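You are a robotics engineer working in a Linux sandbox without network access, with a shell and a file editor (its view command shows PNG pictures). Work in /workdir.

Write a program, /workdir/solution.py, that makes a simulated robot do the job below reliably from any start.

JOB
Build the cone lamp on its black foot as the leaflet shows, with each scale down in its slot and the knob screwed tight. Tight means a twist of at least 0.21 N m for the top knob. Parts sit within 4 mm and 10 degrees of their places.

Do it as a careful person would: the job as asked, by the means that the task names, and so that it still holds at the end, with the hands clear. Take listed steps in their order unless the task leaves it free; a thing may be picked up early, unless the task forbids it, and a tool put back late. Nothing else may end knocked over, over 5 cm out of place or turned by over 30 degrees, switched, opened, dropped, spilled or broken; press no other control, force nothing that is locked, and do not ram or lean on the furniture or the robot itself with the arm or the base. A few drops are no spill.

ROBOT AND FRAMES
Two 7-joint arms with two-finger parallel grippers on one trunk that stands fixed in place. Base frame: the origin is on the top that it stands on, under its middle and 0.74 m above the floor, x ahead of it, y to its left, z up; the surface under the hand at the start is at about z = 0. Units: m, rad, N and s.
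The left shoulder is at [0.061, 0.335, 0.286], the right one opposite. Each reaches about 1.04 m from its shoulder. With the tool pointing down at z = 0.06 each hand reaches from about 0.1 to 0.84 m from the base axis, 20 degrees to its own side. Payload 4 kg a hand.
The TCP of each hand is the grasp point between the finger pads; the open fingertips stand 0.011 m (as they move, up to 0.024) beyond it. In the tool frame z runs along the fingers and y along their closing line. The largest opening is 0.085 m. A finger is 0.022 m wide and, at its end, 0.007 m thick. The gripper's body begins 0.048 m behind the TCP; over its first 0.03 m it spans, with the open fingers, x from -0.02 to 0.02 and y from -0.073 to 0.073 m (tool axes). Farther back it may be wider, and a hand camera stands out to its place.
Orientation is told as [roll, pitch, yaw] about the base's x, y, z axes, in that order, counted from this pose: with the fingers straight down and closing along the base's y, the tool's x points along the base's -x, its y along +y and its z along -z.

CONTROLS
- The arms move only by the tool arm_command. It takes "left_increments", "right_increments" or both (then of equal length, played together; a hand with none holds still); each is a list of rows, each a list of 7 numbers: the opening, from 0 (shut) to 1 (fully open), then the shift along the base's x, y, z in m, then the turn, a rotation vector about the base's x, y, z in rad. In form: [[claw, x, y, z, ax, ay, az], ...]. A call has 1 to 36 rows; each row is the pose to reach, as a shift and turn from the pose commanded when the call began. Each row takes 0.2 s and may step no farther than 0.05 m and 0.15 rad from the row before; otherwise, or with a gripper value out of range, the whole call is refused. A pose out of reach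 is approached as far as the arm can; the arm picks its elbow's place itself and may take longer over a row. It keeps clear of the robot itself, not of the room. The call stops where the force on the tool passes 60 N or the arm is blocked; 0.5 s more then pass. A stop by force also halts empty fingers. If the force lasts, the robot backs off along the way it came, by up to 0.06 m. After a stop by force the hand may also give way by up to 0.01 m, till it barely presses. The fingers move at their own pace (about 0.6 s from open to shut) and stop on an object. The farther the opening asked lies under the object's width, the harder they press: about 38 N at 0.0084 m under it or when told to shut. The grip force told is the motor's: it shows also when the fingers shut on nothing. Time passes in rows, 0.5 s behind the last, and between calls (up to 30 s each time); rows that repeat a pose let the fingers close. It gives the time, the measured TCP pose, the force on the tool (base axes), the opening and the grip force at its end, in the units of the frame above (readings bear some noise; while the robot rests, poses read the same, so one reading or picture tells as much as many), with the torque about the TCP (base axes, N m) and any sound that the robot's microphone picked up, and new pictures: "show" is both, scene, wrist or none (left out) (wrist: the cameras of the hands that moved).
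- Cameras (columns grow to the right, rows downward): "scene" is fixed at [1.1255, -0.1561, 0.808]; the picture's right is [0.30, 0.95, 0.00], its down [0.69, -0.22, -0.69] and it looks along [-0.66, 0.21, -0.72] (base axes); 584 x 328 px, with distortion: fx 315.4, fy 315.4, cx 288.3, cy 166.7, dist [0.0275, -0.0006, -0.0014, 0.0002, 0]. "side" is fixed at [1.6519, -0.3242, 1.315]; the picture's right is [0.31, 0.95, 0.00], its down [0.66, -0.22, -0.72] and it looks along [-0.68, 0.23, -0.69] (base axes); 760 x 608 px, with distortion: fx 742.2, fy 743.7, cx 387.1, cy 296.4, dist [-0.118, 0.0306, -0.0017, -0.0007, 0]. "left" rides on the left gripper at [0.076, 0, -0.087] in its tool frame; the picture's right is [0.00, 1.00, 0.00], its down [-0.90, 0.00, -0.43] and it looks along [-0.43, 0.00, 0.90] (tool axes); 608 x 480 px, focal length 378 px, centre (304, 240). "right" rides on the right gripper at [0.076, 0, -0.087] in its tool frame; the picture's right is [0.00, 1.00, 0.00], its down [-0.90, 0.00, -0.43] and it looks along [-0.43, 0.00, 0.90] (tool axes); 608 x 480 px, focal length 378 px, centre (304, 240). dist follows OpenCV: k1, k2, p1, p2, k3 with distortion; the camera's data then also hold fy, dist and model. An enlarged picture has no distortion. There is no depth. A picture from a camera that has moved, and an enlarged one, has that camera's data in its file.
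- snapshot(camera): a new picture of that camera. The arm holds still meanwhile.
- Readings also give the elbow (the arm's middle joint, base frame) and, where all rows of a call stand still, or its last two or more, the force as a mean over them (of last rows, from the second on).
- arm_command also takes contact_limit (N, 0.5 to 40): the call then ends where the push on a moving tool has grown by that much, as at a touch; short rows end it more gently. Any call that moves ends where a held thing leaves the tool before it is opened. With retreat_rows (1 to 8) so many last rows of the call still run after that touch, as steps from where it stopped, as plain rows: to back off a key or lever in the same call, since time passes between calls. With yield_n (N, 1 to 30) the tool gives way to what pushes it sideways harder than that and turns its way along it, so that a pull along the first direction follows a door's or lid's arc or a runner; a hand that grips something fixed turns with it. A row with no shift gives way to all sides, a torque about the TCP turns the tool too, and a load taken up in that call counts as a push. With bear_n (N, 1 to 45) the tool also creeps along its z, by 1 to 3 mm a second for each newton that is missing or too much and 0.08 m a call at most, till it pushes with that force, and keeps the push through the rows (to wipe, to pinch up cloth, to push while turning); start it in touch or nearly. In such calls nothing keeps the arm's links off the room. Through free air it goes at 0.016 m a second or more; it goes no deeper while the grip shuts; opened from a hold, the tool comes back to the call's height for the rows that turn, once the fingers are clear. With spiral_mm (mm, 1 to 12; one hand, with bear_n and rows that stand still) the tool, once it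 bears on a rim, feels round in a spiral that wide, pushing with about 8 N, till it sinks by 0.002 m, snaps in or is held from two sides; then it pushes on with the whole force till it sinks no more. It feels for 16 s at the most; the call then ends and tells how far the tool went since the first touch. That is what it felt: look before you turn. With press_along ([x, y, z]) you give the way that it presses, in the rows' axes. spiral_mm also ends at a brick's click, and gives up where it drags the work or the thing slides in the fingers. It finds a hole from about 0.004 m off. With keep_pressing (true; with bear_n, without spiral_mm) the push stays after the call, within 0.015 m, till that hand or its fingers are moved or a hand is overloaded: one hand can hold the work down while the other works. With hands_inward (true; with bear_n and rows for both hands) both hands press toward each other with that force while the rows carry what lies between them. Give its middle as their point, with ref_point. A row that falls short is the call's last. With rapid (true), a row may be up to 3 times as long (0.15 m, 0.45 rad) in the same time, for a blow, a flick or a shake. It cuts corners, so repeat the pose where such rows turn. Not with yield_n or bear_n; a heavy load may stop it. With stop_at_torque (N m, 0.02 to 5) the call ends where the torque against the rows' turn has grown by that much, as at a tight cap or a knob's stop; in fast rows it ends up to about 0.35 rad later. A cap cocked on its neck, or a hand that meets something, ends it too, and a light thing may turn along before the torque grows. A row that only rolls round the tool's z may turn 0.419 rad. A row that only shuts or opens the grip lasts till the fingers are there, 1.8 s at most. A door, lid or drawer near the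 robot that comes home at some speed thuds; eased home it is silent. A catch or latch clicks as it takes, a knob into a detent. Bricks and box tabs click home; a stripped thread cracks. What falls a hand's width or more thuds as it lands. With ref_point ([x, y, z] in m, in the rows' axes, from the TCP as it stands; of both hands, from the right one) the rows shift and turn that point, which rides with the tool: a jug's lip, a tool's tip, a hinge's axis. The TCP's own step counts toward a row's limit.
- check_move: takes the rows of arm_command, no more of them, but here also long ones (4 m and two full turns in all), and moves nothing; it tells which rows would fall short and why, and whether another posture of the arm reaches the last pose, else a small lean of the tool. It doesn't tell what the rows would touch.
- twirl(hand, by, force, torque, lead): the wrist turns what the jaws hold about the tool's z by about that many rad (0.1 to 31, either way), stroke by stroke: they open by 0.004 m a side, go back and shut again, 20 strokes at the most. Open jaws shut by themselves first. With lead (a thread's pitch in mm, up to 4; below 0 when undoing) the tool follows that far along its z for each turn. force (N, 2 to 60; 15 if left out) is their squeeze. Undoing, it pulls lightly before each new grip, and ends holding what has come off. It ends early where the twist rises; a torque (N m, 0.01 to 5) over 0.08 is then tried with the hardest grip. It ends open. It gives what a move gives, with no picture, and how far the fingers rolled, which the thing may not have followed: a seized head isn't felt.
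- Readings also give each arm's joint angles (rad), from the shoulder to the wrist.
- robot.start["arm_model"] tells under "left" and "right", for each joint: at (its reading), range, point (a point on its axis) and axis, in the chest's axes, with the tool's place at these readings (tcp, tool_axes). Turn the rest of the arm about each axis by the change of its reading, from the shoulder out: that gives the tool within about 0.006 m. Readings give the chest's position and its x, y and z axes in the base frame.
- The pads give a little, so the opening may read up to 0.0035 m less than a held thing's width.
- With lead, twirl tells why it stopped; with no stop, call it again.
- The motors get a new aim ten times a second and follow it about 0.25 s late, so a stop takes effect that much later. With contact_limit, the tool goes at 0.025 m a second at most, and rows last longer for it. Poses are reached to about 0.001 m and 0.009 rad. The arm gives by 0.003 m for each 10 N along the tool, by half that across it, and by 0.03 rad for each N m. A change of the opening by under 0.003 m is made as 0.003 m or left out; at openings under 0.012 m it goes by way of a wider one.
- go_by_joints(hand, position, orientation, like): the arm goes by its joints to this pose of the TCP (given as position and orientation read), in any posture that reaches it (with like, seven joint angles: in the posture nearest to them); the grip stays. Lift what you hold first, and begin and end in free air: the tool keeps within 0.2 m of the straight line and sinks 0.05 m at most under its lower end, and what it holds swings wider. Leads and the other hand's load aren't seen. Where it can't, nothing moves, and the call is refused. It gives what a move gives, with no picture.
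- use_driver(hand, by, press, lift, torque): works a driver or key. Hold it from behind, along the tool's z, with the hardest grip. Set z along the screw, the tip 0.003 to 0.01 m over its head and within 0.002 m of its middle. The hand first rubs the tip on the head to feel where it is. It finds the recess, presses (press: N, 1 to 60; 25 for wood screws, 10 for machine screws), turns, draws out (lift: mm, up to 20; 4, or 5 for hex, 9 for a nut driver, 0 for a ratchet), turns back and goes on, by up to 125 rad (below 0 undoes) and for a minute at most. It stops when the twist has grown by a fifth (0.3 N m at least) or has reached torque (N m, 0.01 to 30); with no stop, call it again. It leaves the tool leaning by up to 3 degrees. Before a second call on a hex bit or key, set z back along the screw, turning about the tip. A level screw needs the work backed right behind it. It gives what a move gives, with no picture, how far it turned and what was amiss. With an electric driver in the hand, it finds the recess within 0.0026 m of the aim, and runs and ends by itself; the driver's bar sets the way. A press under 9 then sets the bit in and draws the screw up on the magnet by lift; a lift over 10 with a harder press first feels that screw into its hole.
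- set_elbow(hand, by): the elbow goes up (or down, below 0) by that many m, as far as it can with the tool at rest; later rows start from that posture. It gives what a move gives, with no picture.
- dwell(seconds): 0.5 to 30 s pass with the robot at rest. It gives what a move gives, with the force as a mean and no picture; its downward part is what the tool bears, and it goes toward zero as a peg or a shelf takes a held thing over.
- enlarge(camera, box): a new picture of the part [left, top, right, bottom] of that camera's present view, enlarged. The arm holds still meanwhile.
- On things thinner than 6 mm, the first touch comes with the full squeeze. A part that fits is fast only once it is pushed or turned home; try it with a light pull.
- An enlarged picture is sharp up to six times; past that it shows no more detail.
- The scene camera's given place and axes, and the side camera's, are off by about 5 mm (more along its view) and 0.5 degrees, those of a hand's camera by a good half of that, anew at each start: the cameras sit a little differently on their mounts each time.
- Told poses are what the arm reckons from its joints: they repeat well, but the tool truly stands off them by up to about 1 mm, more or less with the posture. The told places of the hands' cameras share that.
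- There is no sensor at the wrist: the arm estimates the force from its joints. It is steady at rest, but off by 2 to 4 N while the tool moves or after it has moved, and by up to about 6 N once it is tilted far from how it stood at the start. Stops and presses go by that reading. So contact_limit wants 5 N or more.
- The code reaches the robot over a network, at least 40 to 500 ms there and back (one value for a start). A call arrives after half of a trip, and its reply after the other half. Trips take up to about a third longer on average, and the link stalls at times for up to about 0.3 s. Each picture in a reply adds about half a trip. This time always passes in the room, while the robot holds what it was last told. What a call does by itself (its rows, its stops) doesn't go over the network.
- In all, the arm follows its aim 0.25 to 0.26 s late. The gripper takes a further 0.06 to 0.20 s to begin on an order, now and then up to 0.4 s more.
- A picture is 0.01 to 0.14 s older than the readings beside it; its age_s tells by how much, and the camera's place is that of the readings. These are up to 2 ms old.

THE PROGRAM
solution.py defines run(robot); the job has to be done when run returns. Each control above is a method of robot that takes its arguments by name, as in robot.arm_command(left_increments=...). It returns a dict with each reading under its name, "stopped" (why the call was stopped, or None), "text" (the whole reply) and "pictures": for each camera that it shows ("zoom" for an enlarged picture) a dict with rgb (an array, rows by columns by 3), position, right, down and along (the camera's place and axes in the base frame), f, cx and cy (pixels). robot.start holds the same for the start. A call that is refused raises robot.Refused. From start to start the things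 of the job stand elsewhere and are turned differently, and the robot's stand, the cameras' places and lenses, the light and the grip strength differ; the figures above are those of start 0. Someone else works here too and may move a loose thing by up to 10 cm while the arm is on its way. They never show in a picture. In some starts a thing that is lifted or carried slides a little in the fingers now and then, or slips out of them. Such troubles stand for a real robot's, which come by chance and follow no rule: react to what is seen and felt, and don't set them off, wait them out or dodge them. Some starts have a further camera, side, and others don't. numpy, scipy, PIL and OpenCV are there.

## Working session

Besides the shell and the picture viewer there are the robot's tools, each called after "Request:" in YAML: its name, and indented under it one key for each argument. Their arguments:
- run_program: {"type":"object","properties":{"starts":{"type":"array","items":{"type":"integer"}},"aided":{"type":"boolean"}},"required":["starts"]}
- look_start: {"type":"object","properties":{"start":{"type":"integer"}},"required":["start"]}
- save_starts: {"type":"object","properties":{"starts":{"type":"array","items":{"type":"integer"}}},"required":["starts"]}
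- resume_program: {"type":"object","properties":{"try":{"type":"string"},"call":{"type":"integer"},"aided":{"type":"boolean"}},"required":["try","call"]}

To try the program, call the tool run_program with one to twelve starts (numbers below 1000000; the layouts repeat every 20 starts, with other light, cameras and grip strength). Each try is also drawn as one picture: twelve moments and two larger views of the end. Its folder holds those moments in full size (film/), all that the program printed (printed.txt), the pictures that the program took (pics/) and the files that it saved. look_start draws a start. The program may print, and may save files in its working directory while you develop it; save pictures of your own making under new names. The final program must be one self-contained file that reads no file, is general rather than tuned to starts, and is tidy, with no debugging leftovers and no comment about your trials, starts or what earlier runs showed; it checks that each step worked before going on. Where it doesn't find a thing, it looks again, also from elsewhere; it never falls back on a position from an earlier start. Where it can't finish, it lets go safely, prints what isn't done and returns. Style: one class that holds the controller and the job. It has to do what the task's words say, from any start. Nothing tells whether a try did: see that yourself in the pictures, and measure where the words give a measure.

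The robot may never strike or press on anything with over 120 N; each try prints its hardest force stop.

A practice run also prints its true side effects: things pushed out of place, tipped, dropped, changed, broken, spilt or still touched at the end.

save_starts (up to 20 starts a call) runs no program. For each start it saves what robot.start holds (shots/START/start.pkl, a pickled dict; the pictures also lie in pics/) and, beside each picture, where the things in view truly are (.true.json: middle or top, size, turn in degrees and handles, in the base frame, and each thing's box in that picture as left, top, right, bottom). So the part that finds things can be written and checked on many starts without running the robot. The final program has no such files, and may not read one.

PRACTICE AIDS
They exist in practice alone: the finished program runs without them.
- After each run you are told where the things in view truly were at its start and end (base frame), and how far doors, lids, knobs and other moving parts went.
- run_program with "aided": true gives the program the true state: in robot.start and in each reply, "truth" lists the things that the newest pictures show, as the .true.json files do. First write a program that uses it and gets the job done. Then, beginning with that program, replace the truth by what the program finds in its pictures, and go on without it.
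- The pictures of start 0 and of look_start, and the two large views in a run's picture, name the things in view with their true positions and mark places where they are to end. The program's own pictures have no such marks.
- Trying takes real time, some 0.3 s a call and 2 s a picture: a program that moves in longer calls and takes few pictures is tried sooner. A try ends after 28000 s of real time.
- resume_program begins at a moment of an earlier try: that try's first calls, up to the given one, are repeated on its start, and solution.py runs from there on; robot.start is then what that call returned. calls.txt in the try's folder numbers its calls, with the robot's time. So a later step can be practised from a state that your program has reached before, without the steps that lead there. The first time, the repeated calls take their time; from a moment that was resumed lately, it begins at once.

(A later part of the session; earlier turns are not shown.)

```bash
cd /workdir; cat src/e_job.py | sed -n 1,330p
```

```text
# ---------------------------------------------------------------- the controller and the job

OVERVIEWS = [(0, 0.33, 0.22, 170), (0, 0.56, 0.05, 140), (1, 0.66, -0.16, -170)]
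SECOND_VIEWS = [(1, 0.47, -0.15, -135), (0, 0.42, 0.12, 135), (0, 0.62, 0.2, 180), (1, 0.68, 0.0, -150)]
POST_VIEWS = [(135, -25, 0.52), (50, -25, 0.42), (135, -30, 0.39), (215, -30, 0.39), (270, -15, 0.39)]
MISSES = [(0, 0), (0, 0), (1.3, 0), (-1.3, 0), (0, 1.3), (0, -1.3)]
SAFE_HEIGHT, TOO_COSTLY, TWIST = 0.25, 40, 0.35
RESTING = (0.01, 0.01, 0.005, 0.07, 0.07, 0.2)
DESCENT = pose(z=np.arange(6) * 0.025)[:, None]
LANES, WAYS = np.array([-48, -32, -20, -8, 0, 8, 20, 32, 48]) * MM, np.arange(22) * 0.0125


def is_scale(part):
    return any(part.shape is kind for kind in SCALES)


class Lamp:
    """The controller and the job. A step that fails raises RuntimeError."""

    def __init__(self, robot):
        self.robot, self.readings, self.troubles = robot, dict(robot.start), (RuntimeError, ValueError, robot.Refused)
        self.hands = [Record(name=name, side=side, shoulder=np.array([0.0605, side * 0.3354, 0.2857]),
                             mount=pose(), opening=WIDEST, load=None, hold=None, grips=None)
                      for name, side in zip(HANDS, (1, -1))]
        for hand in self.hands:
            hand.aim, hand.trust = self.tcp(hand), 1
        self.things, self.kit, self.chance, self.misgrips = [], pose(), np.random.default_rng(0), []

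    # ------------------------------------------------------------ moving

    def call(self, control, **arguments):
        reply = getattr(self.robot, control)(**arguments)
        self.readings.update(reply)
        for hand in self.hands:
            if hand.load:
                hand.load.T = self.tcp(hand) @ hand.hold
        return reply

    def tcp(self, hand):
        T = pose(*self.readings[f"{hand.name}_position"])
        T[:3, :3] = Rotation.from_euler("xyz", self.readings[f"{hand.name}_orientation"]).as_matrix()
        return T @ tool()

    def width(self, hand):
        return self.readings[f"{hand.name}_opening"]

    def joints(self, hand):
        return self.readings[f"{hand.name}_joint angles"]

    def move(self, hand, poses, **options):
        """Plays poses and tells whether they ran to their end.

        Rows count from the commanded pose, which no reading tells: it is tracked here, and drawn
        toward the readings after moves through free air.
        """
        poses = np.concatenate([line(a, b, 0.041, 0.125) for a, b in zip([hand.aim, *poses], poses)])
        for chunk in np.array_split(poses, len(poses) // (37 if options else 17) + 1):
            turns = Rotation.from_matrix(chunk[:, :3, :3] @ hand.aim[:3, :3].T).as_rotvec()
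            rows = np.c_[np.full(len(chunk), hand.opening / WIDEST), chunk[:, :3, 3] - hand.aim[:3, 3], turns]
            reply = self.call("arm_command", **{f"{hand.name}_increments": rows.tolist()}, **options)
            miss = twist(inv(chunk[-1]) @ self.tcp(hand))
            if hand.load and ("left the tool" in (reply["stopped"] or "")
                              or self.width(hand) < max(hand.grips.width - 6 * MM, SHUT)):
                self.lose(hand)
            if reply["stopped"] or "bear_n" in options or norm(miss[:3]) > 8 * MM or norm(miss[3:]) > 0.045:
                hand.aim, hand.trust = self.tcp(hand), 1
                return False
            hand.trust = min(hand.trust + (not options), 8)
            hand.aim = chunk[-1] @ pose(*(miss * (not options) / hand.trust))
        return True

    def lose(self, hand):
        """Notes that the load has slipped out, and where it has most likely come to rest."""
        part, hand.load, hand.aim, hand.trust = hand.load, None, self.tcp(hand), 1
        below = [T for T in self.perches(part) if norm((T - part.T)[:2, 3]) < 0.02]
        part.T = below[0] if below else pose(z=MAT_TOP - carry(part.T, part.shape.cloud)[:, 2].min()) @ part.T
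        part.seen = False
        self.set_fingers(hand, hand.grips.width + PLAY)
        raise RuntimeError(f"the {part.shape.name} slipped out of the fingers")

    def feel(self, hand, goal, limit=8, step=4 * MM):
        """Goes straight to a pose unless something is touched on the way."""
        start, trust, way = hand.aim, hand.trust, goal[:3, 3] - hand.aim[:3, 3]
        arrived = self.move(hand, line(start, goal, step, 0.03), contact_limit=limit)
        if not arrived and "row's line" in (self.readings["stopped"] or ""):
            part = (hand.aim[:3, 3] - start[:3, 3]) @ way / max(way @ way, 1e-9)
            hand.aim, hand.trust = between(start, goal, part), trust
        return arrived

    def glide(self, hand, goal):
        """Goes slowly and straight to a pose nearby."""
        if not self.move(hand, line(hand.aim, goal, 0.012, 0.05)):
            raise RuntimeError(f"the {hand.name} hand was stopped on its way")

    def set_fingers(self, hand, opening):
        hand.opening, aim, trust = float(np.clip(opening, 0, WIDEST)), hand.aim, hand.trust
        if self.move(hand, np.array([aim, aim])):
            hand.aim, hand.trust = aim, trust

    def travel(self, hand, goal, opening=None):
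        """Goes to a pose through free air, once the other hand is out of the way."""
        for other in self.hands:
            if other is not hand or abs(self.joints(hand)[2]) > (1.2 if hand.load else 0.8):
                self.park(other)
        self.go(hand, goal, opening)
        if not hand.load and abs(self.joints(hand)[2]) > 1.4:
            self.park(hand)
            self.go(hand, goal, opening)

    def park(self, hand):
        """Takes a hand out of the way; an arm whose elbow has swung aside goes there by its joints."""
        position, yaw = [0.42, hand.side * 0.42, 0.4], hand.side * 170 * DEG
        if norm(position - hand.aim[:3, 3]) > 0.03 and abs(self.joints(hand)[2]) < 0.8:
            self.go(hand, pose(*position) @ tool(yaw))
        if abs(self.joints(hand)[2]) > 0.4:
            balls, tree = self.balls(hand, hand.opening), self.obstacles(hand.load)
            self.move(hand, self.risen(hand, hand.aim, balls, tree, 0.36)[None])
            with contextlib.suppress(self.robot.Refused):
                self.call("go_by_joints", hand=hand.name, position=position, orientation=[0, 0, yaw], like=ELBOW_UP)
                hand.aim, hand.trust = self.tcp(hand), 1
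            if norm(position - hand.aim[:3, 3]) > 0.03:
                self.go(hand, pose(*position) @ tool(yaw))

    def go(self, hand, goal, opening=None):
        """Goes to a pose: straight if it is near, else over everything, and by feel where the way is tight."""
        start, tree = hand.aim, self.obstacles(hand.load)
        opening = hand.opening if opening is None else opening
        balls = [self.balls(hand, width) for width in (hand.opening, opening)]
        direct = np.concatenate([[start], line(start, goal, 0.015, 0.06)])
        efforts = self.effort(hand, direct, np.vstack(balls), tree)
        if len(direct) < 9 and efforts.max() <= min(efforts[[0, -1]].max(), 4) + 0.5:
            legs = [(direct[1:], opening)]
        else:
            first, last = (self.risen(hand, T, b, tree) for T, b in zip((start, goal), balls))
            legs = [(line(start, first, 0.03), hand.opening), (sweep(hand.shoulder, first, last), opening),
                    (line(last, goal, 0.02), opening)]
        for poses, hand.opening in legs:
            tight = self.effort(hand, poses, self.balls(hand, hand.opening), tree).max() > 10
            if not self.move(hand, poses, **({"contact_limit": 20} if tight else {})):
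                raise RuntimeError(f"the {hand.name} hand was stopped on its way")

    def risen(self, hand, T, balls, tree, height=SAFE_HEIGHT):
        """The pose over T in which the hand and its load pass over everything."""
        outward = unit(np.r_[T[:2, 3] - hand.shoulder[:2], 0])
        choices = []
        for angle, shift in itertools.product((0, 10, -10, 20, 30, 40), (0, -0.05, 0.05)):
            top = pose(*(T[:3, 3] + shift * outward), *(np.cross(outward, (0, 0, 1)) * angle * DEG))
            top[:3, :3] = top[:3, :3] @ T[:3, :3]
            top[2, 3] += max(height - (carry(top, balls[:, :3])[:, 2] - balls[:, 3]).min(), 0)
            efforts = self.effort(hand, line(T, top, 0.015, 0.06), balls, tree)
            choices.append((np.minimum(efforts, 100).sum() / 3 + abs(angle) / 20 + abs(shift) * 10, top))
        return min(choices, key=lambda choice: choice[0])[1]

    # ------------------------------------------------------------ room

    def off_mat(self, points):
        return (np.abs(carry(inv(self.kit), points)[..., :2]) - (0.42, 0.172)).max(-1, initial=0)

    def floor(self, points):
        return MAT_TOP * (self.off_mat(points) == 0)

    def obstacles(self, without=None, scene=None):
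        clouds = [carry(thing.T, thing.shape.cloud) for thing in scene or self.things if thing is not without]
        return cKDTree(np.concatenate([np.zeros((1, 3)), *clouds]), balanced_tree=False, compact_nodes=False)

    @staticmethod
    def balls(hand, opening):
        if not hand.load:
            return hand_balls(opening)
        points = carry(hand.hold, thinned(hand.load.shape.cloud, 8 * MM))
        return np.vstack([hand_balls(hand.grips.width), np.c_[points, np.tile([0, 6 * MM], (len(points), 1))]])

    def effort(self, hand, tools, balls, tree):
        """For each tool pose, a cost for straining the arm and for coming close to things."""
        cost = strain(hand.shoulder, tools)
        tools = tools[np.isfinite(cost)]
        centres = np.concatenate([carry(tools, balls[:, :3]), arm_points(hand.shoulder, tools)], 1)
        balls = np.vstack([balls, ARM_BALLS])
        gaps = centres[..., 2] - self.floor(centres)
        for size in np.unique(balls[:, 3] + balls[:, 4]):
            alike = balls[:, 3] + balls[:, 4] == size
            gaps[:, alike] = np.minimum(gaps[:, alike], tree.query(centres[:, alike], distance_upper_bound=size)[0])
        cost[np.isfinite(cost)] += crowding(gaps - balls[:, 3], balls[:, 4])
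        return cost

    def doubt(self, tools):
        """For each tool pose, a cost for being like those that have just been tried in vain."""
        return sum(3 * (length(twist(inv(T) @ tools) / np.repeat([0.04, 0.5], 3)) < 1) for T in self.misgrips)

    def plans(self, part, goals, rise, grips=None, scene=None):
        """For each goal, the cheapest way to take a part and bring it down there from rise above."""
        grips = grips or part.shape.grips
        grasps, balls = part.T @ grips.tools, hand_balls(grips.width + PLAY)
        everything, others, there = self.obstacles(None, scene), self.obstacles(part, scene), self.obstacles(part)
        lifts = [(0, 0, 0.045)]
        if not part.seat:
            lifts += [-0.075 * unit(grasps[:, :3, 2] * (1, 1, 0)) + (0, 0, 0.012),
                      0.06 * unit((0, 0, 0.2) - grasps[:, :3, 2]), 0.055 * unit(part.T[:3, 2] + (0, 0, 1.2))]
        lifts = [np.broadcast_to(lift, (len(grasps), 3)) for lift in lifts]
        stages = [(k / 9, 0) for k in range(10)] + [(1, k * 0.01) for k in range(1, 7)]
        ways = np.array([[k * lift + (0, 0, up) for k, up in stages] for lift in lifts])
        load = carry(part.T, thinned(part.shape.cloud, 8 * MM))
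        gaps = others.query(load + ways[:, 2:, :, None], distance_upper_bound=5 * MM)[0].min((1, 3))
        scraping = np.where(gaps < 2.5 * MM, 20, gaps < 5 * MM) * (not part.seat) + np.sign(range(len(lifts)))[:, None]
        best = [Record(cost=np.inf) for _ in goals]
        for hand in self.hands:
            taking = self.effort(hand, pose(*np.moveaxis(ways[:, :10:3], -1, 0)) @ grasps, balls, everything).max(1)
            taking += scraping + self.doubt(grasps) + grips.costs + 0.1 * np.abs(posture(hand.shoulder, grasps)[:, 0])
            fit = np.argsort(taking.min(0))[:50]
            tools = pose(z=np.array([0, 0.5, 1]) * rise)[:, None, None] @ goals[:, None] @ grips.tools[fit]
            totals = self.effort(hand, tools, balls, there).max(0) + taking.min(0)[fit]
            totals += 0.1 * np.abs(posture(hand.shoulder, tools[0])[..., 3:] - (0, 1.2, 0)).sum(-1)
            for k, row in enumerate(totals):
                grip = fit[row.argmin()]
                if row.min() < best[k].cost:
                    best[k] = Record(cost=row.min(), hand=hand, grips=grips, grip=grips.tools[grip], index=k,
                                     lift=lifts[taking[:, grip].argmin()][grip])
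        return best

    def plan(self, *arguments, **options):
        return min(self.plans(*arguments, **options), key=lambda plan: plan.cost)

    def handiest(self, part, kinds):
        """The best plan just to lift a part by one of some kinds of grips; it has no grips if none will do."""
        plans = [self.plan(part, part.T[None], 0.03, kind) for kind in kinds]
        return min([Record(cost=TOO_COSTLY, grips=None), *plans], key=lambda plan: plan.cost)

    def crowd(self, part, over=-1):
        """All but a part as seen from above, with the shade to come, as far as it stands over a height."""
        points = self.obstacles(part, [*self.things, Record(shape=SHADE, T=self.foot.T)]).data[::3]
        return cKDTree(points[points[:, 2] > over, :2])

    def free_places(self, part):
        """Two sets of poses on the mat, well away from everything: upright ones, and ones tilted as the part lay."""
        spots, holders = self.kit @ spread(x=(0.22, 0.02), y=(0.12, 0.02)), [h for h in self.hands if h.load is part]
        far = np.min([length(spots[:, :2, 3] - hand.shoulder[:2]) for hand in holders or self.hands], 0)
        worth = np.minimum(self.crowd(part).query(spots[:, :2, 3])[0], 0.12) - 0.5 * np.maximum(far - 0.58, 0)
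        upright = (spots[np.argsort(-worth)[:3], None] @ pose(z=MAT_TOP, rz=np.arange(12) * 30 * DEG)).reshape(-1, 4, 4)
        tilt = pose(0, 0, 0, *twist(part.origin if holders else part.T)[3:])
        return upright, upright @ pose(z=-carry(tilt, part.shape.cloud)[:, 2].min()) @ tilt

    def shoves(self, part):
        """Frames under a part's weight with x along a push, each with the means to push and the steps that follow."""
        middle = carry(part.T, (HEAD if is_scale(part) else part.shape).cloud).mean(0)
        levels, yaws = np.union1d(self.floor(middle), MAT_TOP), heading(self.kit) + np.arange(24) * 15 * DEG
        for frame in pose(*middle[:2], levels, rz=yaws[:, None]).reshape(-1, 4, 4):
            points = carry(inv(frame) @ part.T, thinned(part.shape.cloud, 6 * MM))
            if is_scale(part):
                for lane in LANES[(points[:, 1].min() < LANES) & (LANES < points[:, 1].max())]:
                    yield frame, pushers(points, lane), swivels(points, lane, WAYS)
            else:
                for lane in LANES[3:6]:
                    yield frame, pushers(points, lane), pose(x=WAYS)
            if len(part.slots) and lean(part.T) < 20 * DEG:
                yield frame, hooks(carry(inv(frame) @ part.T, part.slots[:, :3, 3])), pose(x=WAYS)

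    def drags(self, part):
        """Ways to slide a part toward open space, not away from the mat; one that may roll stops short of its edge."""
        others, everything, crowd, balls = self.obstacles(part), self.obstacles(), self.crowd(part, 0.04), hand_balls(0)
        load, runout = thinned(part.shape.cloud, 6 * MM), np.array([(0, 0, 0), (0 if is_scale(part) else 0.04, 0, 0)])
        around = np.vstack([(0, 0, 0), 0.08 * pose(rz=np.arange(12) * 30 * DEG)[:, :3, 0]])
        for (frame, means, steps), hand in itertools.product(self.shoves(part), self.hands):
            tree, awkward = others if means.hooked else everything, means.costs + 4 * self.doubt(frame @ means.tools)
            starting = awkward + 4 * self.effort(hand, frame @ means.tools, balls, tree)
            if starting.min() > TOO_COSTLY:
                continue
            fit, poses = np.argsort(starting)[:50], frame @ steps @ inv(frame) @ part.T
            room = others.query(carry(poses, load), distance_upper_bound=0.01)[0].min(1)
            astray = self.off_mat(carry(frame @ steps, runout))
            barred = (room < min(4 * MM, room[0]) - MM) | (astray.max(1) > astray[0, 0] + MM)
            spots = carry(poses, load).mean(1)[:, None] + around
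            behind_mat = 0.2 + carry(inv(self.kit), spots)[..., 1]
            cramped = 0.1 - np.clip(np.minimum(crowd.query(spots[..., :2])[0], behind_mat), 0, 0.1)
            remote = np.maximum(np.min([length(spots[:, 0, :2] - h.shoulder[:2]) for h in self.hands], 0) - 0.7, 0)
            ending = 140 * cramped[:, 0] + 90 * cramped.min(1) + 10 * WAYS + 60 * remote
            ends = frame @ np.array([means.tools[fit], means.clear[fit]])
            entry = np.concatenate([np.linspace(*ends, 3), DESCENT[1:] @ ends[1]])
            gaps = free_run(means.tools[fit], carry(inv(frame) @ part.T, load)) * (not means.hooked)
            ways = pose(*np.multiply.outer(frame[:3, 0], WAYS[:, None] + gaps))
            sliding = self.effort(hand, ways @ entry[:None if means.hooked else 1, None], balls, others)
            efforts = np.maximum(sliding[0], self.effort(hand, entry, balls, tree).max(0)) + 100 * barred[:, None]
            costs = 4 * np.maximum(np.maximum.accumulate(efforts), sliding.max(0)) + ending[:, None]
            costs += awkward[fit] + 300 * np.maximum(gaps - 0.03, 0)
            for far, k in enumerate(costs.argmin(1)[2:], 2):
                if costs[far, k] < TOO_COSTLY and not self.sits(poses[far], part.T, 0.03, 18 * DEG):
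                    yield Record(cost=costs[far, k], hand=hand, hooked=means.hooked, ends=ends[:, k],
                                 ways=ways[:far + 1, k], poses=poses[:far + 1])

    def best_drag(self, part):
        """The best way to slide a part, if any, counting in how well it can be taken afterward."""
        kinds = [getattr(part.shape, "steep_grips", part.shape.grips), *part.shape.makeshifts]
        best, least, tried = None, np.inf, [part.T]
        for choice in sorted(self.drags(part), key=lambda choice: choice.cost):
            part.T = choice.poses[-1]
            if choice.cost < least and not any(self.sits(part.T, T, 0.02, 12 * DEG) for T in tried):
                tried.append(part.T)
                cost = choice.cost + self.handiest(part, kinds).cost
                if cost < least:
                    best, least = choice, cost
        part.T = tried[0]
        return best

    # ------------------------------------------------------------ looking

    def look(self, hand, *things, margin=12 * MM):
        """A picture from a hand's camera: all of it, or enlarged round some things."""
        if things:
            eye = Record(T=self.tcp(hand) @ CAMERA @ hand.mount, f=378.0, centre=np.array([304, 240]))
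            pixels = project(eye, np.concatenate([carry(thing.T, thing.shape.cloud) for thing in things]))
            border = margin * resolution(eye, things[0].T)
            low = np.clip(pixels.min(0) - border, 0, (508, 400))
            high = np.clip(pixels.max(0) + border, low + (100, 80), (608, 480))
            picture = self.call("enlarge", camera=hand.name, box=[int(v) for v in (*low, *high)])["pictures"]["zoom"]
        else:
            picture = self.call("snapshot", camera=hand.name)["pictures"][hand.name]
        told = pose(*picture["position"])
        told[:3, :3] = Rotation.from_matrix(np.c_[picture["right"], picture["down"], picture["along"]]).as_matrix()
        return Record(rgb=picture["rgb"], hand=hand, told=told, T=told @ hand.mount, f=picture["f"], slopes={},
                      centre=np.array([picture["cx"], picture["cy"]]) - 0.5,
                      root=cv2.GaussianBlur(np.sqrt(picture["rgb"].astype(np.float32) + 8), (0, 0), 0.8),
                      fingers=carry(self.tcp(hand), finger_faces(self.width(hand))))

    def station(self, hand, x, y, z, yaw, tilt=-25):
        """Puts a hand's camera at a place; with this tilt it looks straight down."""
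        T = tool(yaw * DEG, tilt * DEG)
        self.travel(hand, pose(*((x, y, z) - (T @ CAMERA)[:3, 3])) @ T, WIDEST)

    def overviews(self, stations):
```

```bash
cd /workdir; sed -n 330,760p src/e_job.py
```

```text
    def overviews(self, stations):
        views = []
        for index, x, y, yaw in stations:
            self.station(self.hands[index], x, y, 0.52, yaw)
            views.append(self.look(self.hands[index]))
        return views

    def screens(self, *without):
        return faces_of(self.others(*without))

    def others(self, *without):
        return [thing for thing in self.things if not any(thing is w for w in without)]

    def add(self, shape, T, seat=None):
        slots = np.array(getattr(shape, "slots", []))
        self.things.append(Record(shape=shape, T=T, seat=seat, seen=True, origin=T, slots=slots))
        return self.things[-1]

    def seated_on(self, base):
        return [thing for thing in self.things if thing.seat is base]

    def shift(self, base, change):
        """Notes that a thing has moved, and all that sits on it."""
        base.T = change @ base.T
        for thing in self.seated_on(base):
            self.shift(thing, change)

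    def calibrate(self, hand):
        """Looks down the post from several sides, to find it and how the camera sits on the hand."""
        views = []
        for yaw, tilt, height in POST_VIEWS:
            self.station(hand, *self.foot.T[:2, 3], height, hand.side * yaw, tilt)
            views.append(self.look(hand, self.foot))
        post, unknowns = self.foot.T, np.zeros(10)
        for reach, turn in ((0.012, 30 * DEG), (0.002, 0)):
            sightings = []
            for view, (shape, height, step) in itertools.product(views, ((FOOT_RIM, 0.0245, 1.5 * MM),
                                                                         (POST_TIP, HEX_TOP, 0.4 * MM))):
                view.T, tip = view.told @ hand.mount, shape is POST_TIP
                guesses = post @ spread(x=(reach, step), y=(reach, step), rz=(turn * tip, 10 * DEG))
                fit = locate(shape, post, [view], guesses, (0.01, 0.01, 0.01, 1e-4, 1e-4, 0.1 if tip else 1e-4), step)
                if fit.share > 0.4:
                    sightings.append(Record(seen=inv(view.T) @ fit.T @ pose(z=height), told=view.told, height=height,
                                            tip=tip, yaw=heading(inv(self.foot.T) @ fit.T)))
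            if min(sum(s.tip == tip for s in sightings) for tip in (True, False)) < 3:
                raise RuntimeError("the post doesn't show clearly")
            unknowns[9] = np.angle(sum(np.exp(6j * s.yaw) for s in sightings if s.tip)) / 6
            unknowns = least_squares(self.post_errors, unknowns, x_scale=1e-3, loss="soft_l1", args=(sightings,)).x
            hand.mount, post = pose(*unknowns[:6]), self.foot.T @ pose(*unknowns[6:9], rz=unknowns[9])
        self.foot.T = pose(*post[:2, 3], rz=heading(post))

    def post_errors(self, unknowns, sightings):
        mount, post = pose(*unknowns[:6]), self.foot.T @ pose(*unknowns[6:9], rz=unknowns[9])
        errors = [*(unknowns[:3] / (4 * MM)), *(unknowns[3:6] / 0.007), unknowns[8] / (0.3 * MM)]
        for s in sightings:
            due = inv(s.told @ mount) @ post @ pose(z=s.height)
            a, b = due[:3, 3], s.seen[:3, 3]
            errors += [*((unit(a) - unit(b)) * norm(a) / (0.2 * MM)),
                       wrap(6 * heading(inv(s.seen) @ due)) / 0.024 if s.tip else (norm(a) - norm(b)) / (0.5 * MM)]
        return errors

    def find(self, shape, views, level, give):
        """Searches the views for a shape, and new ones from elsewhere if they don't show it."""
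        for stations in ([], SECOND_VIEWS[:2], SECOND_VIEWS[2:]):
            views += self.overviews(stations)
            fit = detect(shape, views, level, give, self.screens())
            if merit(fit) > (0.52 if hasattr(shape, "grips") else 0.4):
                break
        if merit(fit) < 0.4:
            raise RuntimeError(f"the {shape.name} was not found")
        return fit.T

    def survey(self):
        """Finds the foot, the racks with their scales, and the loose parts."""
        self.things = []
        for hand in self.hands:
            self.add(ARM_BASE, pose(*hand.shoulder[:2]))
            self.park(hand)
        views = self.overviews(OVERVIEWS)
        rim = self.find(FOOT_RIM, views, MAT_TOP, (0.01, 0.01, 1e-3, 1e-4, 1e-4, 1e-4))
        self.foot = self.add(FOOT, pose(*rim[:2, 3]))
        for hand in self.hands[::-1]:
            self.calibrate(hand)
            self.station(hand, *self.foot.T[:2, 3], 0.52, hand.side * 135)
            views.append(self.look(hand))
        for view in views:
            view.T = view.told @ view.hand.mount
        self.racks, self.scales, over_foot, give = [], [], views[-2:], (0.01, 0.01, 1e-3, 0.003, 0.003, 0.1)
        for shape, kind in zip(RACKS, SCALES):
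            T = self.find(shape, views, RACK_TOP, give)
            T = max((refine(shape, T @ pose(y=y), views, give, 4 * MM, self.screens()) for y in (0, -0.1, 0.1)),
                    key=merit).T
            self.racks.append(self.add(shape.board, pose(*T[:2, 3], RACK_TOP, rz=heading(T))))
            self.scales.append([self.add(kind, self.racks[-1].T @ slot, self.racks[-1]) for slot in shape.slots])
        along = unit(self.racks[0].T[:3, 3] - self.racks[1].T[:3, 3])
        self.kit = pose(*(self.racks[0].T[:2, 3] + self.racks[1].T[:2, 3]) / 2, rz=np.arctan2(along[1], along[0]))
        for fixture in (leaflet(paper_edge(over_foot, self.kit)), PEG):
            self.add(fixture, self.kit)
        *self.rings, self.sleeve, self.knob = (self.add(shape, self.find(shape, views, MAT_TOP / 2, RESTING))
                                               for shape in (*RINGS, SLEEVE, KNOB))

    def inspect(self, hand, part):
        """Looks closely at a part, and tells whether it is about where it should be."""
        views, screens = [self.look(hand, part)], self.screens(part)
        if part.seat:
            fit = locate(part.shape, part.T, views, part.T @ spread(x=(4 * MM, MM), y=(4 * MM, MM)),
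                         (0.003, 0.003, 0.0007, 0.02, 0.04, 0.03), MM, screens)
        else:
            guesses = spread(x=(6 * MM, 1.5 * MM), y=(6 * MM, 1.5 * MM), z=(6 * MM, 3 * MM)) @ part.T
            fit = locate(part.shape, part.T, views, guesses, RESTING, 1.5 * MM, screens)
        if merit(fit) < 0.35:
            return False
        part.T = fit.T
        self.measure_turn(part, views[0])
        if part.seat and hasattr(part.seat.shape, "kind") and lean(fit.T) < 2 * DEG:
            slot = inv(part.seat.T) @ fit.T
            part.seat.slots[self.slot_of(part)] = pose(*slot[:2, 3], rz=heading(slot))
        return True

    def measure_turn(self, part, view):
        """Finds by a ring's slots whether it has turned about its own axis."""
        if len(part.slots):
            give, screens = (0.002, 0.002, 0.001, 0.01, 0.01, 0.02), self.screens(part)
            kept = refine(part.shape, part.T, [view], give, MM, screens)
            turned = locate(part.shape, part.T, [view], part.T @ spread(rz=(np.pi / len(part.slots), 0.02)), give,
                            1.5 * MM, screens)
            if turned.share > kept.share + 0.06:
                part.T = turned.T

    @staticmethod
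    def slot_of(scale):
        return length((scale.seat.T @ scale.seat.slots - scale.T)[:, :3, 3]).argmin()

    def look_down(self, thing, height):
        """A whole picture from over a thing, taken with a free hand."""
        hand = min(self.hands, key=lambda hand: bool(hand.load) + norm(thing.T[:2, 3] - hand.shoulder[:2]))
        x, y = thing.T[:2, 3] - hand.shoulder[:2]
        spot = hand.shoulder[:2] + unit(np.array([x, y])) * np.clip(np.hypot(x, y), 0.33, 0.65)
        self.station(hand, *spot, height, np.arctan2(-y, -x) / DEG)
        return self.look(hand)

    def look_round(self, point, *things):
        """Pictures of a point from four sides, as slanted as a hand can reach: whole, or enlarged round some things."""
        views, tree = [], self.obstacles()
        tilt, aside, distance = np.array(list(itertools.product((10, 0, -10, -20), (0.2, -0.2, 0.6), (0.4, 0.32)))).T
        for yaw in heading(self.kit) + np.arange(4) * np.pi / 2:
            eyes = tool(yaw + aside, tilt * DEG) @ CAMERA
            eyes[:, :3, 3] = point - distance[:, None] * eyes[:, :3, 2]
            tools, liking = eyes @ inv(CAMERA), tilt / 8 - 3 * np.abs(aside) + 10 * distance
            costs = np.array([self.effort(hand, tools, hand_balls(WIDEST), tree) - liking for hand in self.hands])
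            index, best = np.unravel_index(costs.argmin(), costs.shape)
            if costs.min() < TOO_COSTLY:
                with contextlib.suppress(RuntimeError):
                    self.travel(self.hands[index], tools[best], WIDEST)
                views.append(self.look(self.hands[index], *things, margin=0.05))
        return views

    def perches(self, part):
        """Where a falling part may be caught: where it came from, in a home nearby, or on the tip of the post."""
        homes = sorted((base.T @ place for base, place in self.homes(part)), key=lambda T: norm((T - part.T)[:2, 3]))
        if is_scale(part):
            return [part.origin, *homes[:2]]
        return [part.origin, homes[0], pose(z=HEX_TOP - carry(homes[0], part.shape.cloud)[:, 2].min()) @ homes[0]]

    def glimpses(self, part):
        """Fits of a part that may lie any way, the likeliest first, from ever more pictures."""
        views, screens, perches = [self.look_down(part, 0.42)], self.screens(part), [part.T, *self.perches(part)]
        for spot, reach, stations in ((part.T, 0, []), (part.T, 0.06, []), (part.origin, 0.08, []),
                                      (part.T, 0.12, OVERVIEWS), (part.T, 0.2, SECOND_VIEWS)):
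            fits = []
            if reach:
                views += self.overviews(stations) or self.look_round(np.r_[spot[:2, 3], max(spot[2, 3], 0.12) / 2])
                fits = tumbled(part.shape, views, spot[:2, 3], reach, perches, self.others(part), self.chance)
            fits += [refine(part.shape, T, views, RESTING, 4 * MM, screens) for T in perches]
            yield sorted([*fits, detect(part.shape, views, MAT_TOP / 2, RESTING, screens)], key=weight, reverse=True)

    def proof(self, part, T):
        """How well close looks from several sides bear out a part's pose, and the pose that they give."""
        views = self.look_round(carry(T, part.shape.cloud).mean(0), Record(shape=part.shape, T=T))
        T = refine(part.shape, T, views, np.repeat([5 * MM, 0.1], 3), 7 * MM, self.screens(part)).T
        guesses = spread(x=(3 * MM, MM), y=(3 * MM, MM), z=(3 * MM, 1.5 * MM)) @ T
        fits = [locate(part.shape, T, [view], guesses, np.repeat([2 * MM, 0.05], 3), MM, self.screens(part))
                for view in views]
        shares, counts = np.array([(0.2, 25), *((fit.share, fit.count) for fit in fits)]).T
        return np.exp(np.average(np.log(shares + 0.05), weights=counts)) - 0.05, T

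    def search(self, part):
        """Finds a part that is not where it was; one that has fallen into a home sits there."""
        if part.seat and self.follow(part.seat):
            return
        part.seat, part.seen, tried = None, False, []
        for fits in self.glimpses(part):
            fresh = (fit for fit in fits if weight(fit) > 0.27 and all(differ(part.shape, fit.T, T) for _, T in tried))
            for fit in itertools.islice(fresh, 2):
                worth, T = self.proof(part, fit.T)
                tried.append((worth + weight(fit), fit.T))
                if tried[-1][0] > 0.85:
                    return self.found(part, T)
        worth, T = max(tried, key=lambda trial: trial[0], default=(0, None))
        if worth < 0.62:
            raise RuntimeError(f"the {part.shape.name} was not found")
        self.found(part, T)

    def found(self, part, T):
        part.T, part.seen = T, True
        for base, place in self.homes(part):
            aside = pose(*np.clip((T - base.T @ place)[:2, 3], -0.012, 0.012) * (base is self.foot))
            if self.sits(T, aside @ base.T @ place):
                self.shift(base, aside)
                part.T, part.seat = base.T @ place, base
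                return

    @staticmethod
    def sits(T, place, distance=3 * MM, angle=6 * DEG):
        error = twist(inv(place) @ T)
        return norm(error[:3]) < distance and norm(error[3:]) < angle

    def follow(self, stand):
        """Finds the foot or a rack anew, with all that sits on it, and tells whether it has moved."""
        while stand.seat:
            stand = stand.seat
        members = [stand, *self.seated_on(stand)]
        members += [scale for member in members[1:] for scale in self.seated_on(member)]
        whole = join(*(moved(inv(stand.T) @ member.T, member.shape) for member in members), name=stand.shape.name)
        guesses = stand.T @ spread(x=(0.11, 5 * MM), y=(0.11, 5 * MM), rz=(0.5, 0.05))
        fit = locate(whole, stand.T, [self.look_down(stand, 0.52)], guesses, (0.01, 0.01, 1e-4, 1e-4, 1e-4, 0.05),
                     4 * MM, self.screens(*members))
        if merit(fit) < 0.35:
            raise RuntimeError(f"the {stand.shape.name} was not found")
        change = inv(stand.T) @ fit.T
        self.shift(stand, fit.T @ inv(stand.T))
        return norm(change[:2, 3]) + 0.1 * abs(heading(change)) > 3 * MM

    def check_lamp(self, hand, *things, turn=0.0):
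        """Finds the lamp's axis by its topmost part, and that part's yaw if it may have turned."""
        top = [self.foot, *self.seated_on(self.foot)][-1]
        view, scales = self.look(hand, top, *things, margin=8 * MM), self.seated_on(top)
        if hasattr(top.shape, "slots"):
            heads = (moved(top.slots[self.slot_of(scale)], HEAD) for scale in scales)
            shape = join(top.shape, *heads, name=top.shape.name)
        else:
            tip = moved(inv(top.T) @ self.foot.T, POST_TIP)
            shape = join(FOOT_RIM if top is self.foot else top.shape, tip, name=top.shape.name)
        guesses = top.T @ spread(x=(3 * MM, MM), y=(3 * MM, MM), rz=(turn, 0.02))
        fit = locate(shape, top.T, [view], guesses, (0.002, 0.002, 0.0004, 0.002, 0.002, turn / 2 + 0.004), MM,
                     self.screens(top))
        if merit(fit) < 0.18:
            return None
        self.shift(self.foot, pose(*(fit.T - top.T)[:2, 3]))
        self.shift(top, pose(*fit.T[:3, 3], rz=heading(fit.T)) @ inv(top.T) if top.seat else pose())
        return view

    def measure_hold(self, hand, view):
        """Finds how the load sits in the fingers now."""
        part, tcp = hand.load, self.tcp(hand)
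        pads = pose(z=fingertip(hand.grips.width) - 6 * MM)
        shape, T, screens = moved(inv(pads) @ hand.hold, part.shape), tcp @ pads, self.screens(part)
        fit = kept = refine(shape, T, [view], (0.0005, 0.0007, 0.0005, 0.01, 0.02, 0.01), 1.5 * MM, screens)
        sunk = np.concatenate([pose(z=z * MM) @ T @ spread(x=(6 * MM, MM), z=(6 * MM, 2 * MM), ry=(0.06, 0.03))
                               for z in (0, -8, -16)])
        for swing in sorted(np.arange(-7, 8) * 0.15, key=abs):
            if abs(swing) < 0.35 or merit(fit) < 0.35:
                slid = locate(shape, T @ pose(ry=swing), [view], sunk @ pose(ry=swing),
                              (0.003, 0.001, 0.003, 0.02, 0.1, 0.02), MM, screens)
                fit = slid if merit(slid) > max(merit(fit), merit(kept) + 0.1) else fit
        if merit(fit) < 0.3:
            raise RuntimeError(f"the {part.shape.name} doesn't show in the fingers")
        part.T = fit.T @ inv(pads) @ hand.hold
        self.measure_turn(part, view)
        hand.hold = inv(tcp) @ part.T

    def measure_swing(self, giver, taker):
        """Finds with the cameras of both hands how a load has swung about the pads that hold it."""
        part, pads = giver.load, pose(z=fingertip(giver.grips.width) - 6 * MM)
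        views = [self.look(hand, part, margin=0.025) for hand in (giver, taker)]
        shape, T, fit = moved(inv(pads) @ giver.hold, part.shape), self.tcp(giver) @ pads, NO_FIT
        for swing in sorted(np.arange(-3, 4) * 0.4, key=abs):
            guesses = pose(*self.chance.normal(0, (3 * MM, MM, 3 * MM, 0.12, 0.2, 0.12), (20000, 6)).T)
            swung = locate(shape, T @ pose(ry=swing), views, T @ pose(ry=swing) @ guesses, np.repeat([3 * MM, 0.1], 3),
                           3 * MM, [views[0].fingers])
            fit = swung if merit(swung) > merit(fit) + 0.03 else fit
        if merit(fit) < 0.2:
            raise RuntimeError(f"the {part.shape.name} doesn't show in the fingers")
        part.T = fit.T @ inv(pads) @ giver.hold
        giver.hold = inv(self.tcp(giver)) @ part.T

    # ------------------------------------------------------------ handling

    def take(self, part, goals, rise, grips=None):
        """Picks a part up in a way that suits one of the goals, and gives that plan."""
        plan = self.seize(part, goals, rise, grips)
        self.feel(plan.hand, pose(*(0.27 * plan.lift)) @ plan.hand.aim, 30)
        self.glide(plan.hand, pose(*plan.lift) @ part.origin @ plan.grip)
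        return plan

    def seize(self, part, goals, rise, grips):
        for looks in range(6):
            plan = self.plan(part, goals, rise, grips)
            if plan.cost > TOO_COSTLY:
                if not looks:
                    self.search(part)
                raise RuntimeError(f"there is no way to bring the {part.shape.name} to its place")
            hand, lift, expected = plan.hand, pose(*plan.lift), part.T
            self.travel(hand, lift @ part.T @ plan.grip, plan.grips.width + PLAY)
            if not self.inspect(hand, part):
                self.search(part)
            elif self.sits(part.T, expected, 8 * MM, 9 * DEG) and self.grasp(hand, part, plan.grips, plan.grip, lift):
                return plan
        raise RuntimeError(f"the {part.shape.name} could not be taken")

    def grasp(self, hand, part, grips, grip, lift):
        """Goes in and shuts the fingers; draws back if the part is not between them."""
        goal = part.T @ grip
        self.glide(hand, lift @ goal)
        self.feel(hand, goal)
        if norm(self.tcp(hand)[:3, 3] - goal[:3, 3]) < 4 * MM:
            self.set_fingers(hand, grips.width - 10 * MM)
            if max(grips.width - 4.5 * MM, SHUT) < self.width(hand) < grips.width + 2 * MM:
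                hand.load, hand.hold, hand.grips = part, inv(self.tcp(hand)) @ part.T, grips
                part.origin, part.seat = part.T, None
                self.misgrips.clear()
                return True
        self.misgrips.append(goal)
        self.set_fingers(hand, grips.width + PLAY)
        self.glide(hand, lift @ goal)
        return False

    def release(self, hand, seat):
        """Eases off, lets go and draws back."""
        self.feel(hand, pose(z=self.tcp(hand)[2, 3] - hand.aim[2, 3]) @ hand.aim, 30)
        hand.load.seat, hand.load = seat, None
        self.set_fingers(hand, hand.grips.width + PLAY)
        self.feel(hand, pose(z=15 * MM) @ hand.aim, 15)
        self.glide(hand, pose(z=0.035) @ hand.aim)

    def lower(self, hand, goal, entry):
        """Brings the load down through a mouth that it meets at entry above its goal.

        Where it binds, the hand follows the way it is pushed aside. Tells whether it is home.
        """
        final, height = goal @ inv(hand.hold), entry
        self.glide(hand, pose(z=entry + 3 * MM) @ final)
        for depth, step in ((entry - 7 * MM, 1.5 * MM), (3 * MM, 4 * MM), (-2.5 * MM, 1.5 * MM)):
            stalls = 0
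            while height > depth + 1.5 * MM:
                self.feel(hand, pose(z=depth) @ final, 9, step)
                before, height = height, hand.load.T[2, 3] - goal[2, 3]
                if height < max(depth, 0.5 * MM) + 1.8 * MM:
                    break
                stalls += height > before - 0.5 * MM
                if stalls > 2 or height > entry - 0.5 * MM:
                    return False
                final = pose(*(self.tcp(hand) - hand.aim)[:2, 3]) @ final
        return True

    def hover(self, hand, base, place, rise):
        """Holds the load over its place, with both freshly measured, and gives that place's pose."""
        for _ in range(3):
            over = pose(z=rise) @ base.T @ place @ inv(hand.hold)
            if base is self.foot:
                back, side = -unit(over[:3, 0] * (1, 1, 0)), over[:3, 1]
                over = min((pose(*(0.08 * (back + k * side))) @ over for k in (1, -1)),
                           key=lambda T: strain(hand.shoulder, T))
            self.travel(hand, over)
            if base.seat or base is self.foot:
                view = self.check_lamp(hand, hand.load)
            else:
                view = self.look(hand, hand.load)
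            if view:
                self.measure_hold(hand, self.look(hand, hand.load) if base is self.foot else view)
                tools = pose(z=np.array([2 * MM, rise])) @ base.T @ place @ inv(hand.hold)
                if self.effort(hand, tools, hand_balls(hand.grips.width), self.obstacles(hand.load)).max() > TOO_COSTLY:
                    raise RuntimeError(f"the {hand.load.shape.name} has slid too far in the fingers")
                self.glide(hand, tools[1])
                return base.T @ place
            self.follow(base)
        raise RuntimeError("the lamp doesn't show clearly")

    def put(self, hand, base, place, entry, rise):
        """Fits the load to a place on a thing and lets go; after a miss it looks again and aims aside."""
        part = hand.load
        for aside in MISSES:
            goal = self.hover(hand, base, place, rise)
            if self.lower(hand, pose(*(goal[:3, :2] @ aside * MM)) @ goal, entry):
                self.release(hand, base)
                part.T = pose(z=part.T[2, 3] - goal[2, 3]) @ goal
                return
            self.feel(hand, pose(z=goal[2, 3] + rise - part.T[2, 3]) @ hand.aim, 30)
        raise RuntimeError(f"the {part.shape.name} doesn't go in")

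    def ease(self, hand, goals):
        """For each goal, the cost of bringing the load down there as it is held, and of letting go."""
        tools = DESCENT @ pose(z=2 * MM) @ goals @ inv(hand.hold)
        return self.effort(hand, tools, hand_balls(hand.grips.width + PLAY), self.obstacles(hand.load)).max(0)

    def set_down(self, hand):
        """Sets the load down on a free piece of the mat, upright if the hand can."""
        places = np.concatenate(self.free_places(hand.load))
        costs = self.ease(hand, places) + 15 * (lean(places) > 1e-3)
        if costs.min() > TOO_COSTLY:
            return self.lay_down(hand)
        goal = places[costs.argmin()]
        self.travel(hand, pose(z=0.03) @ goal @ inv(hand.hold))
        self.measure_hold(hand, self.look(hand, hand.load))
        self.glide(hand, pose(z=0.012) @ goal @ inv(hand.hold))
        self.feel(hand, pose(z=-3 * MM) @ goal @ inv(hand.hold), 7, 1.5 * MM)
        self.release(hand, None)

    def lay_down(self, hand):
        """Lowers the load on to a free piece of the mat however it is held, and lets go."""
        part = hand.load
        overs = pose(*(self.free_places(part)[0][::12] - part.T)[:, :2, 3].T) @ hand.aim
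        overs[:, 2, 3] += MAT_TOP + 0.03 - carry(part.T, part.shape.cloud)[:, 2].min()
        overs = (pose(z=np.arange(6) * 0.03)[:, None] @ overs).reshape(-1, 4, 4)
        over = overs[np.argmin(self.ease(hand, overs @ hand.hold) + 100 * overs[:, 2, 3])]
        self.travel(hand, over)
        self.feel(hand, pose(z=-0.06) @ over)
        part.seen = False
        self.release(hand, None)

    def vacant(self, base):
        return np.delete(base.slots, [self.slot_of(scale) for scale in self.seated_on(base)], axis=0)

    def vacancies(self, *bases):
        return [(base, slot) for base in bases for slot in self.vacant(base)]

    def homes(self, part):
        """The vacant places for a part, each with the thing that has it; a scale may also go into any rack."""
        if not is_scale(part):
            return [(self.foot, place) for place in self.places(part)]
        rings = [ring for ring, kind in zip(self.rings, SCALES) if kind is part.shape and ring.seat]
```

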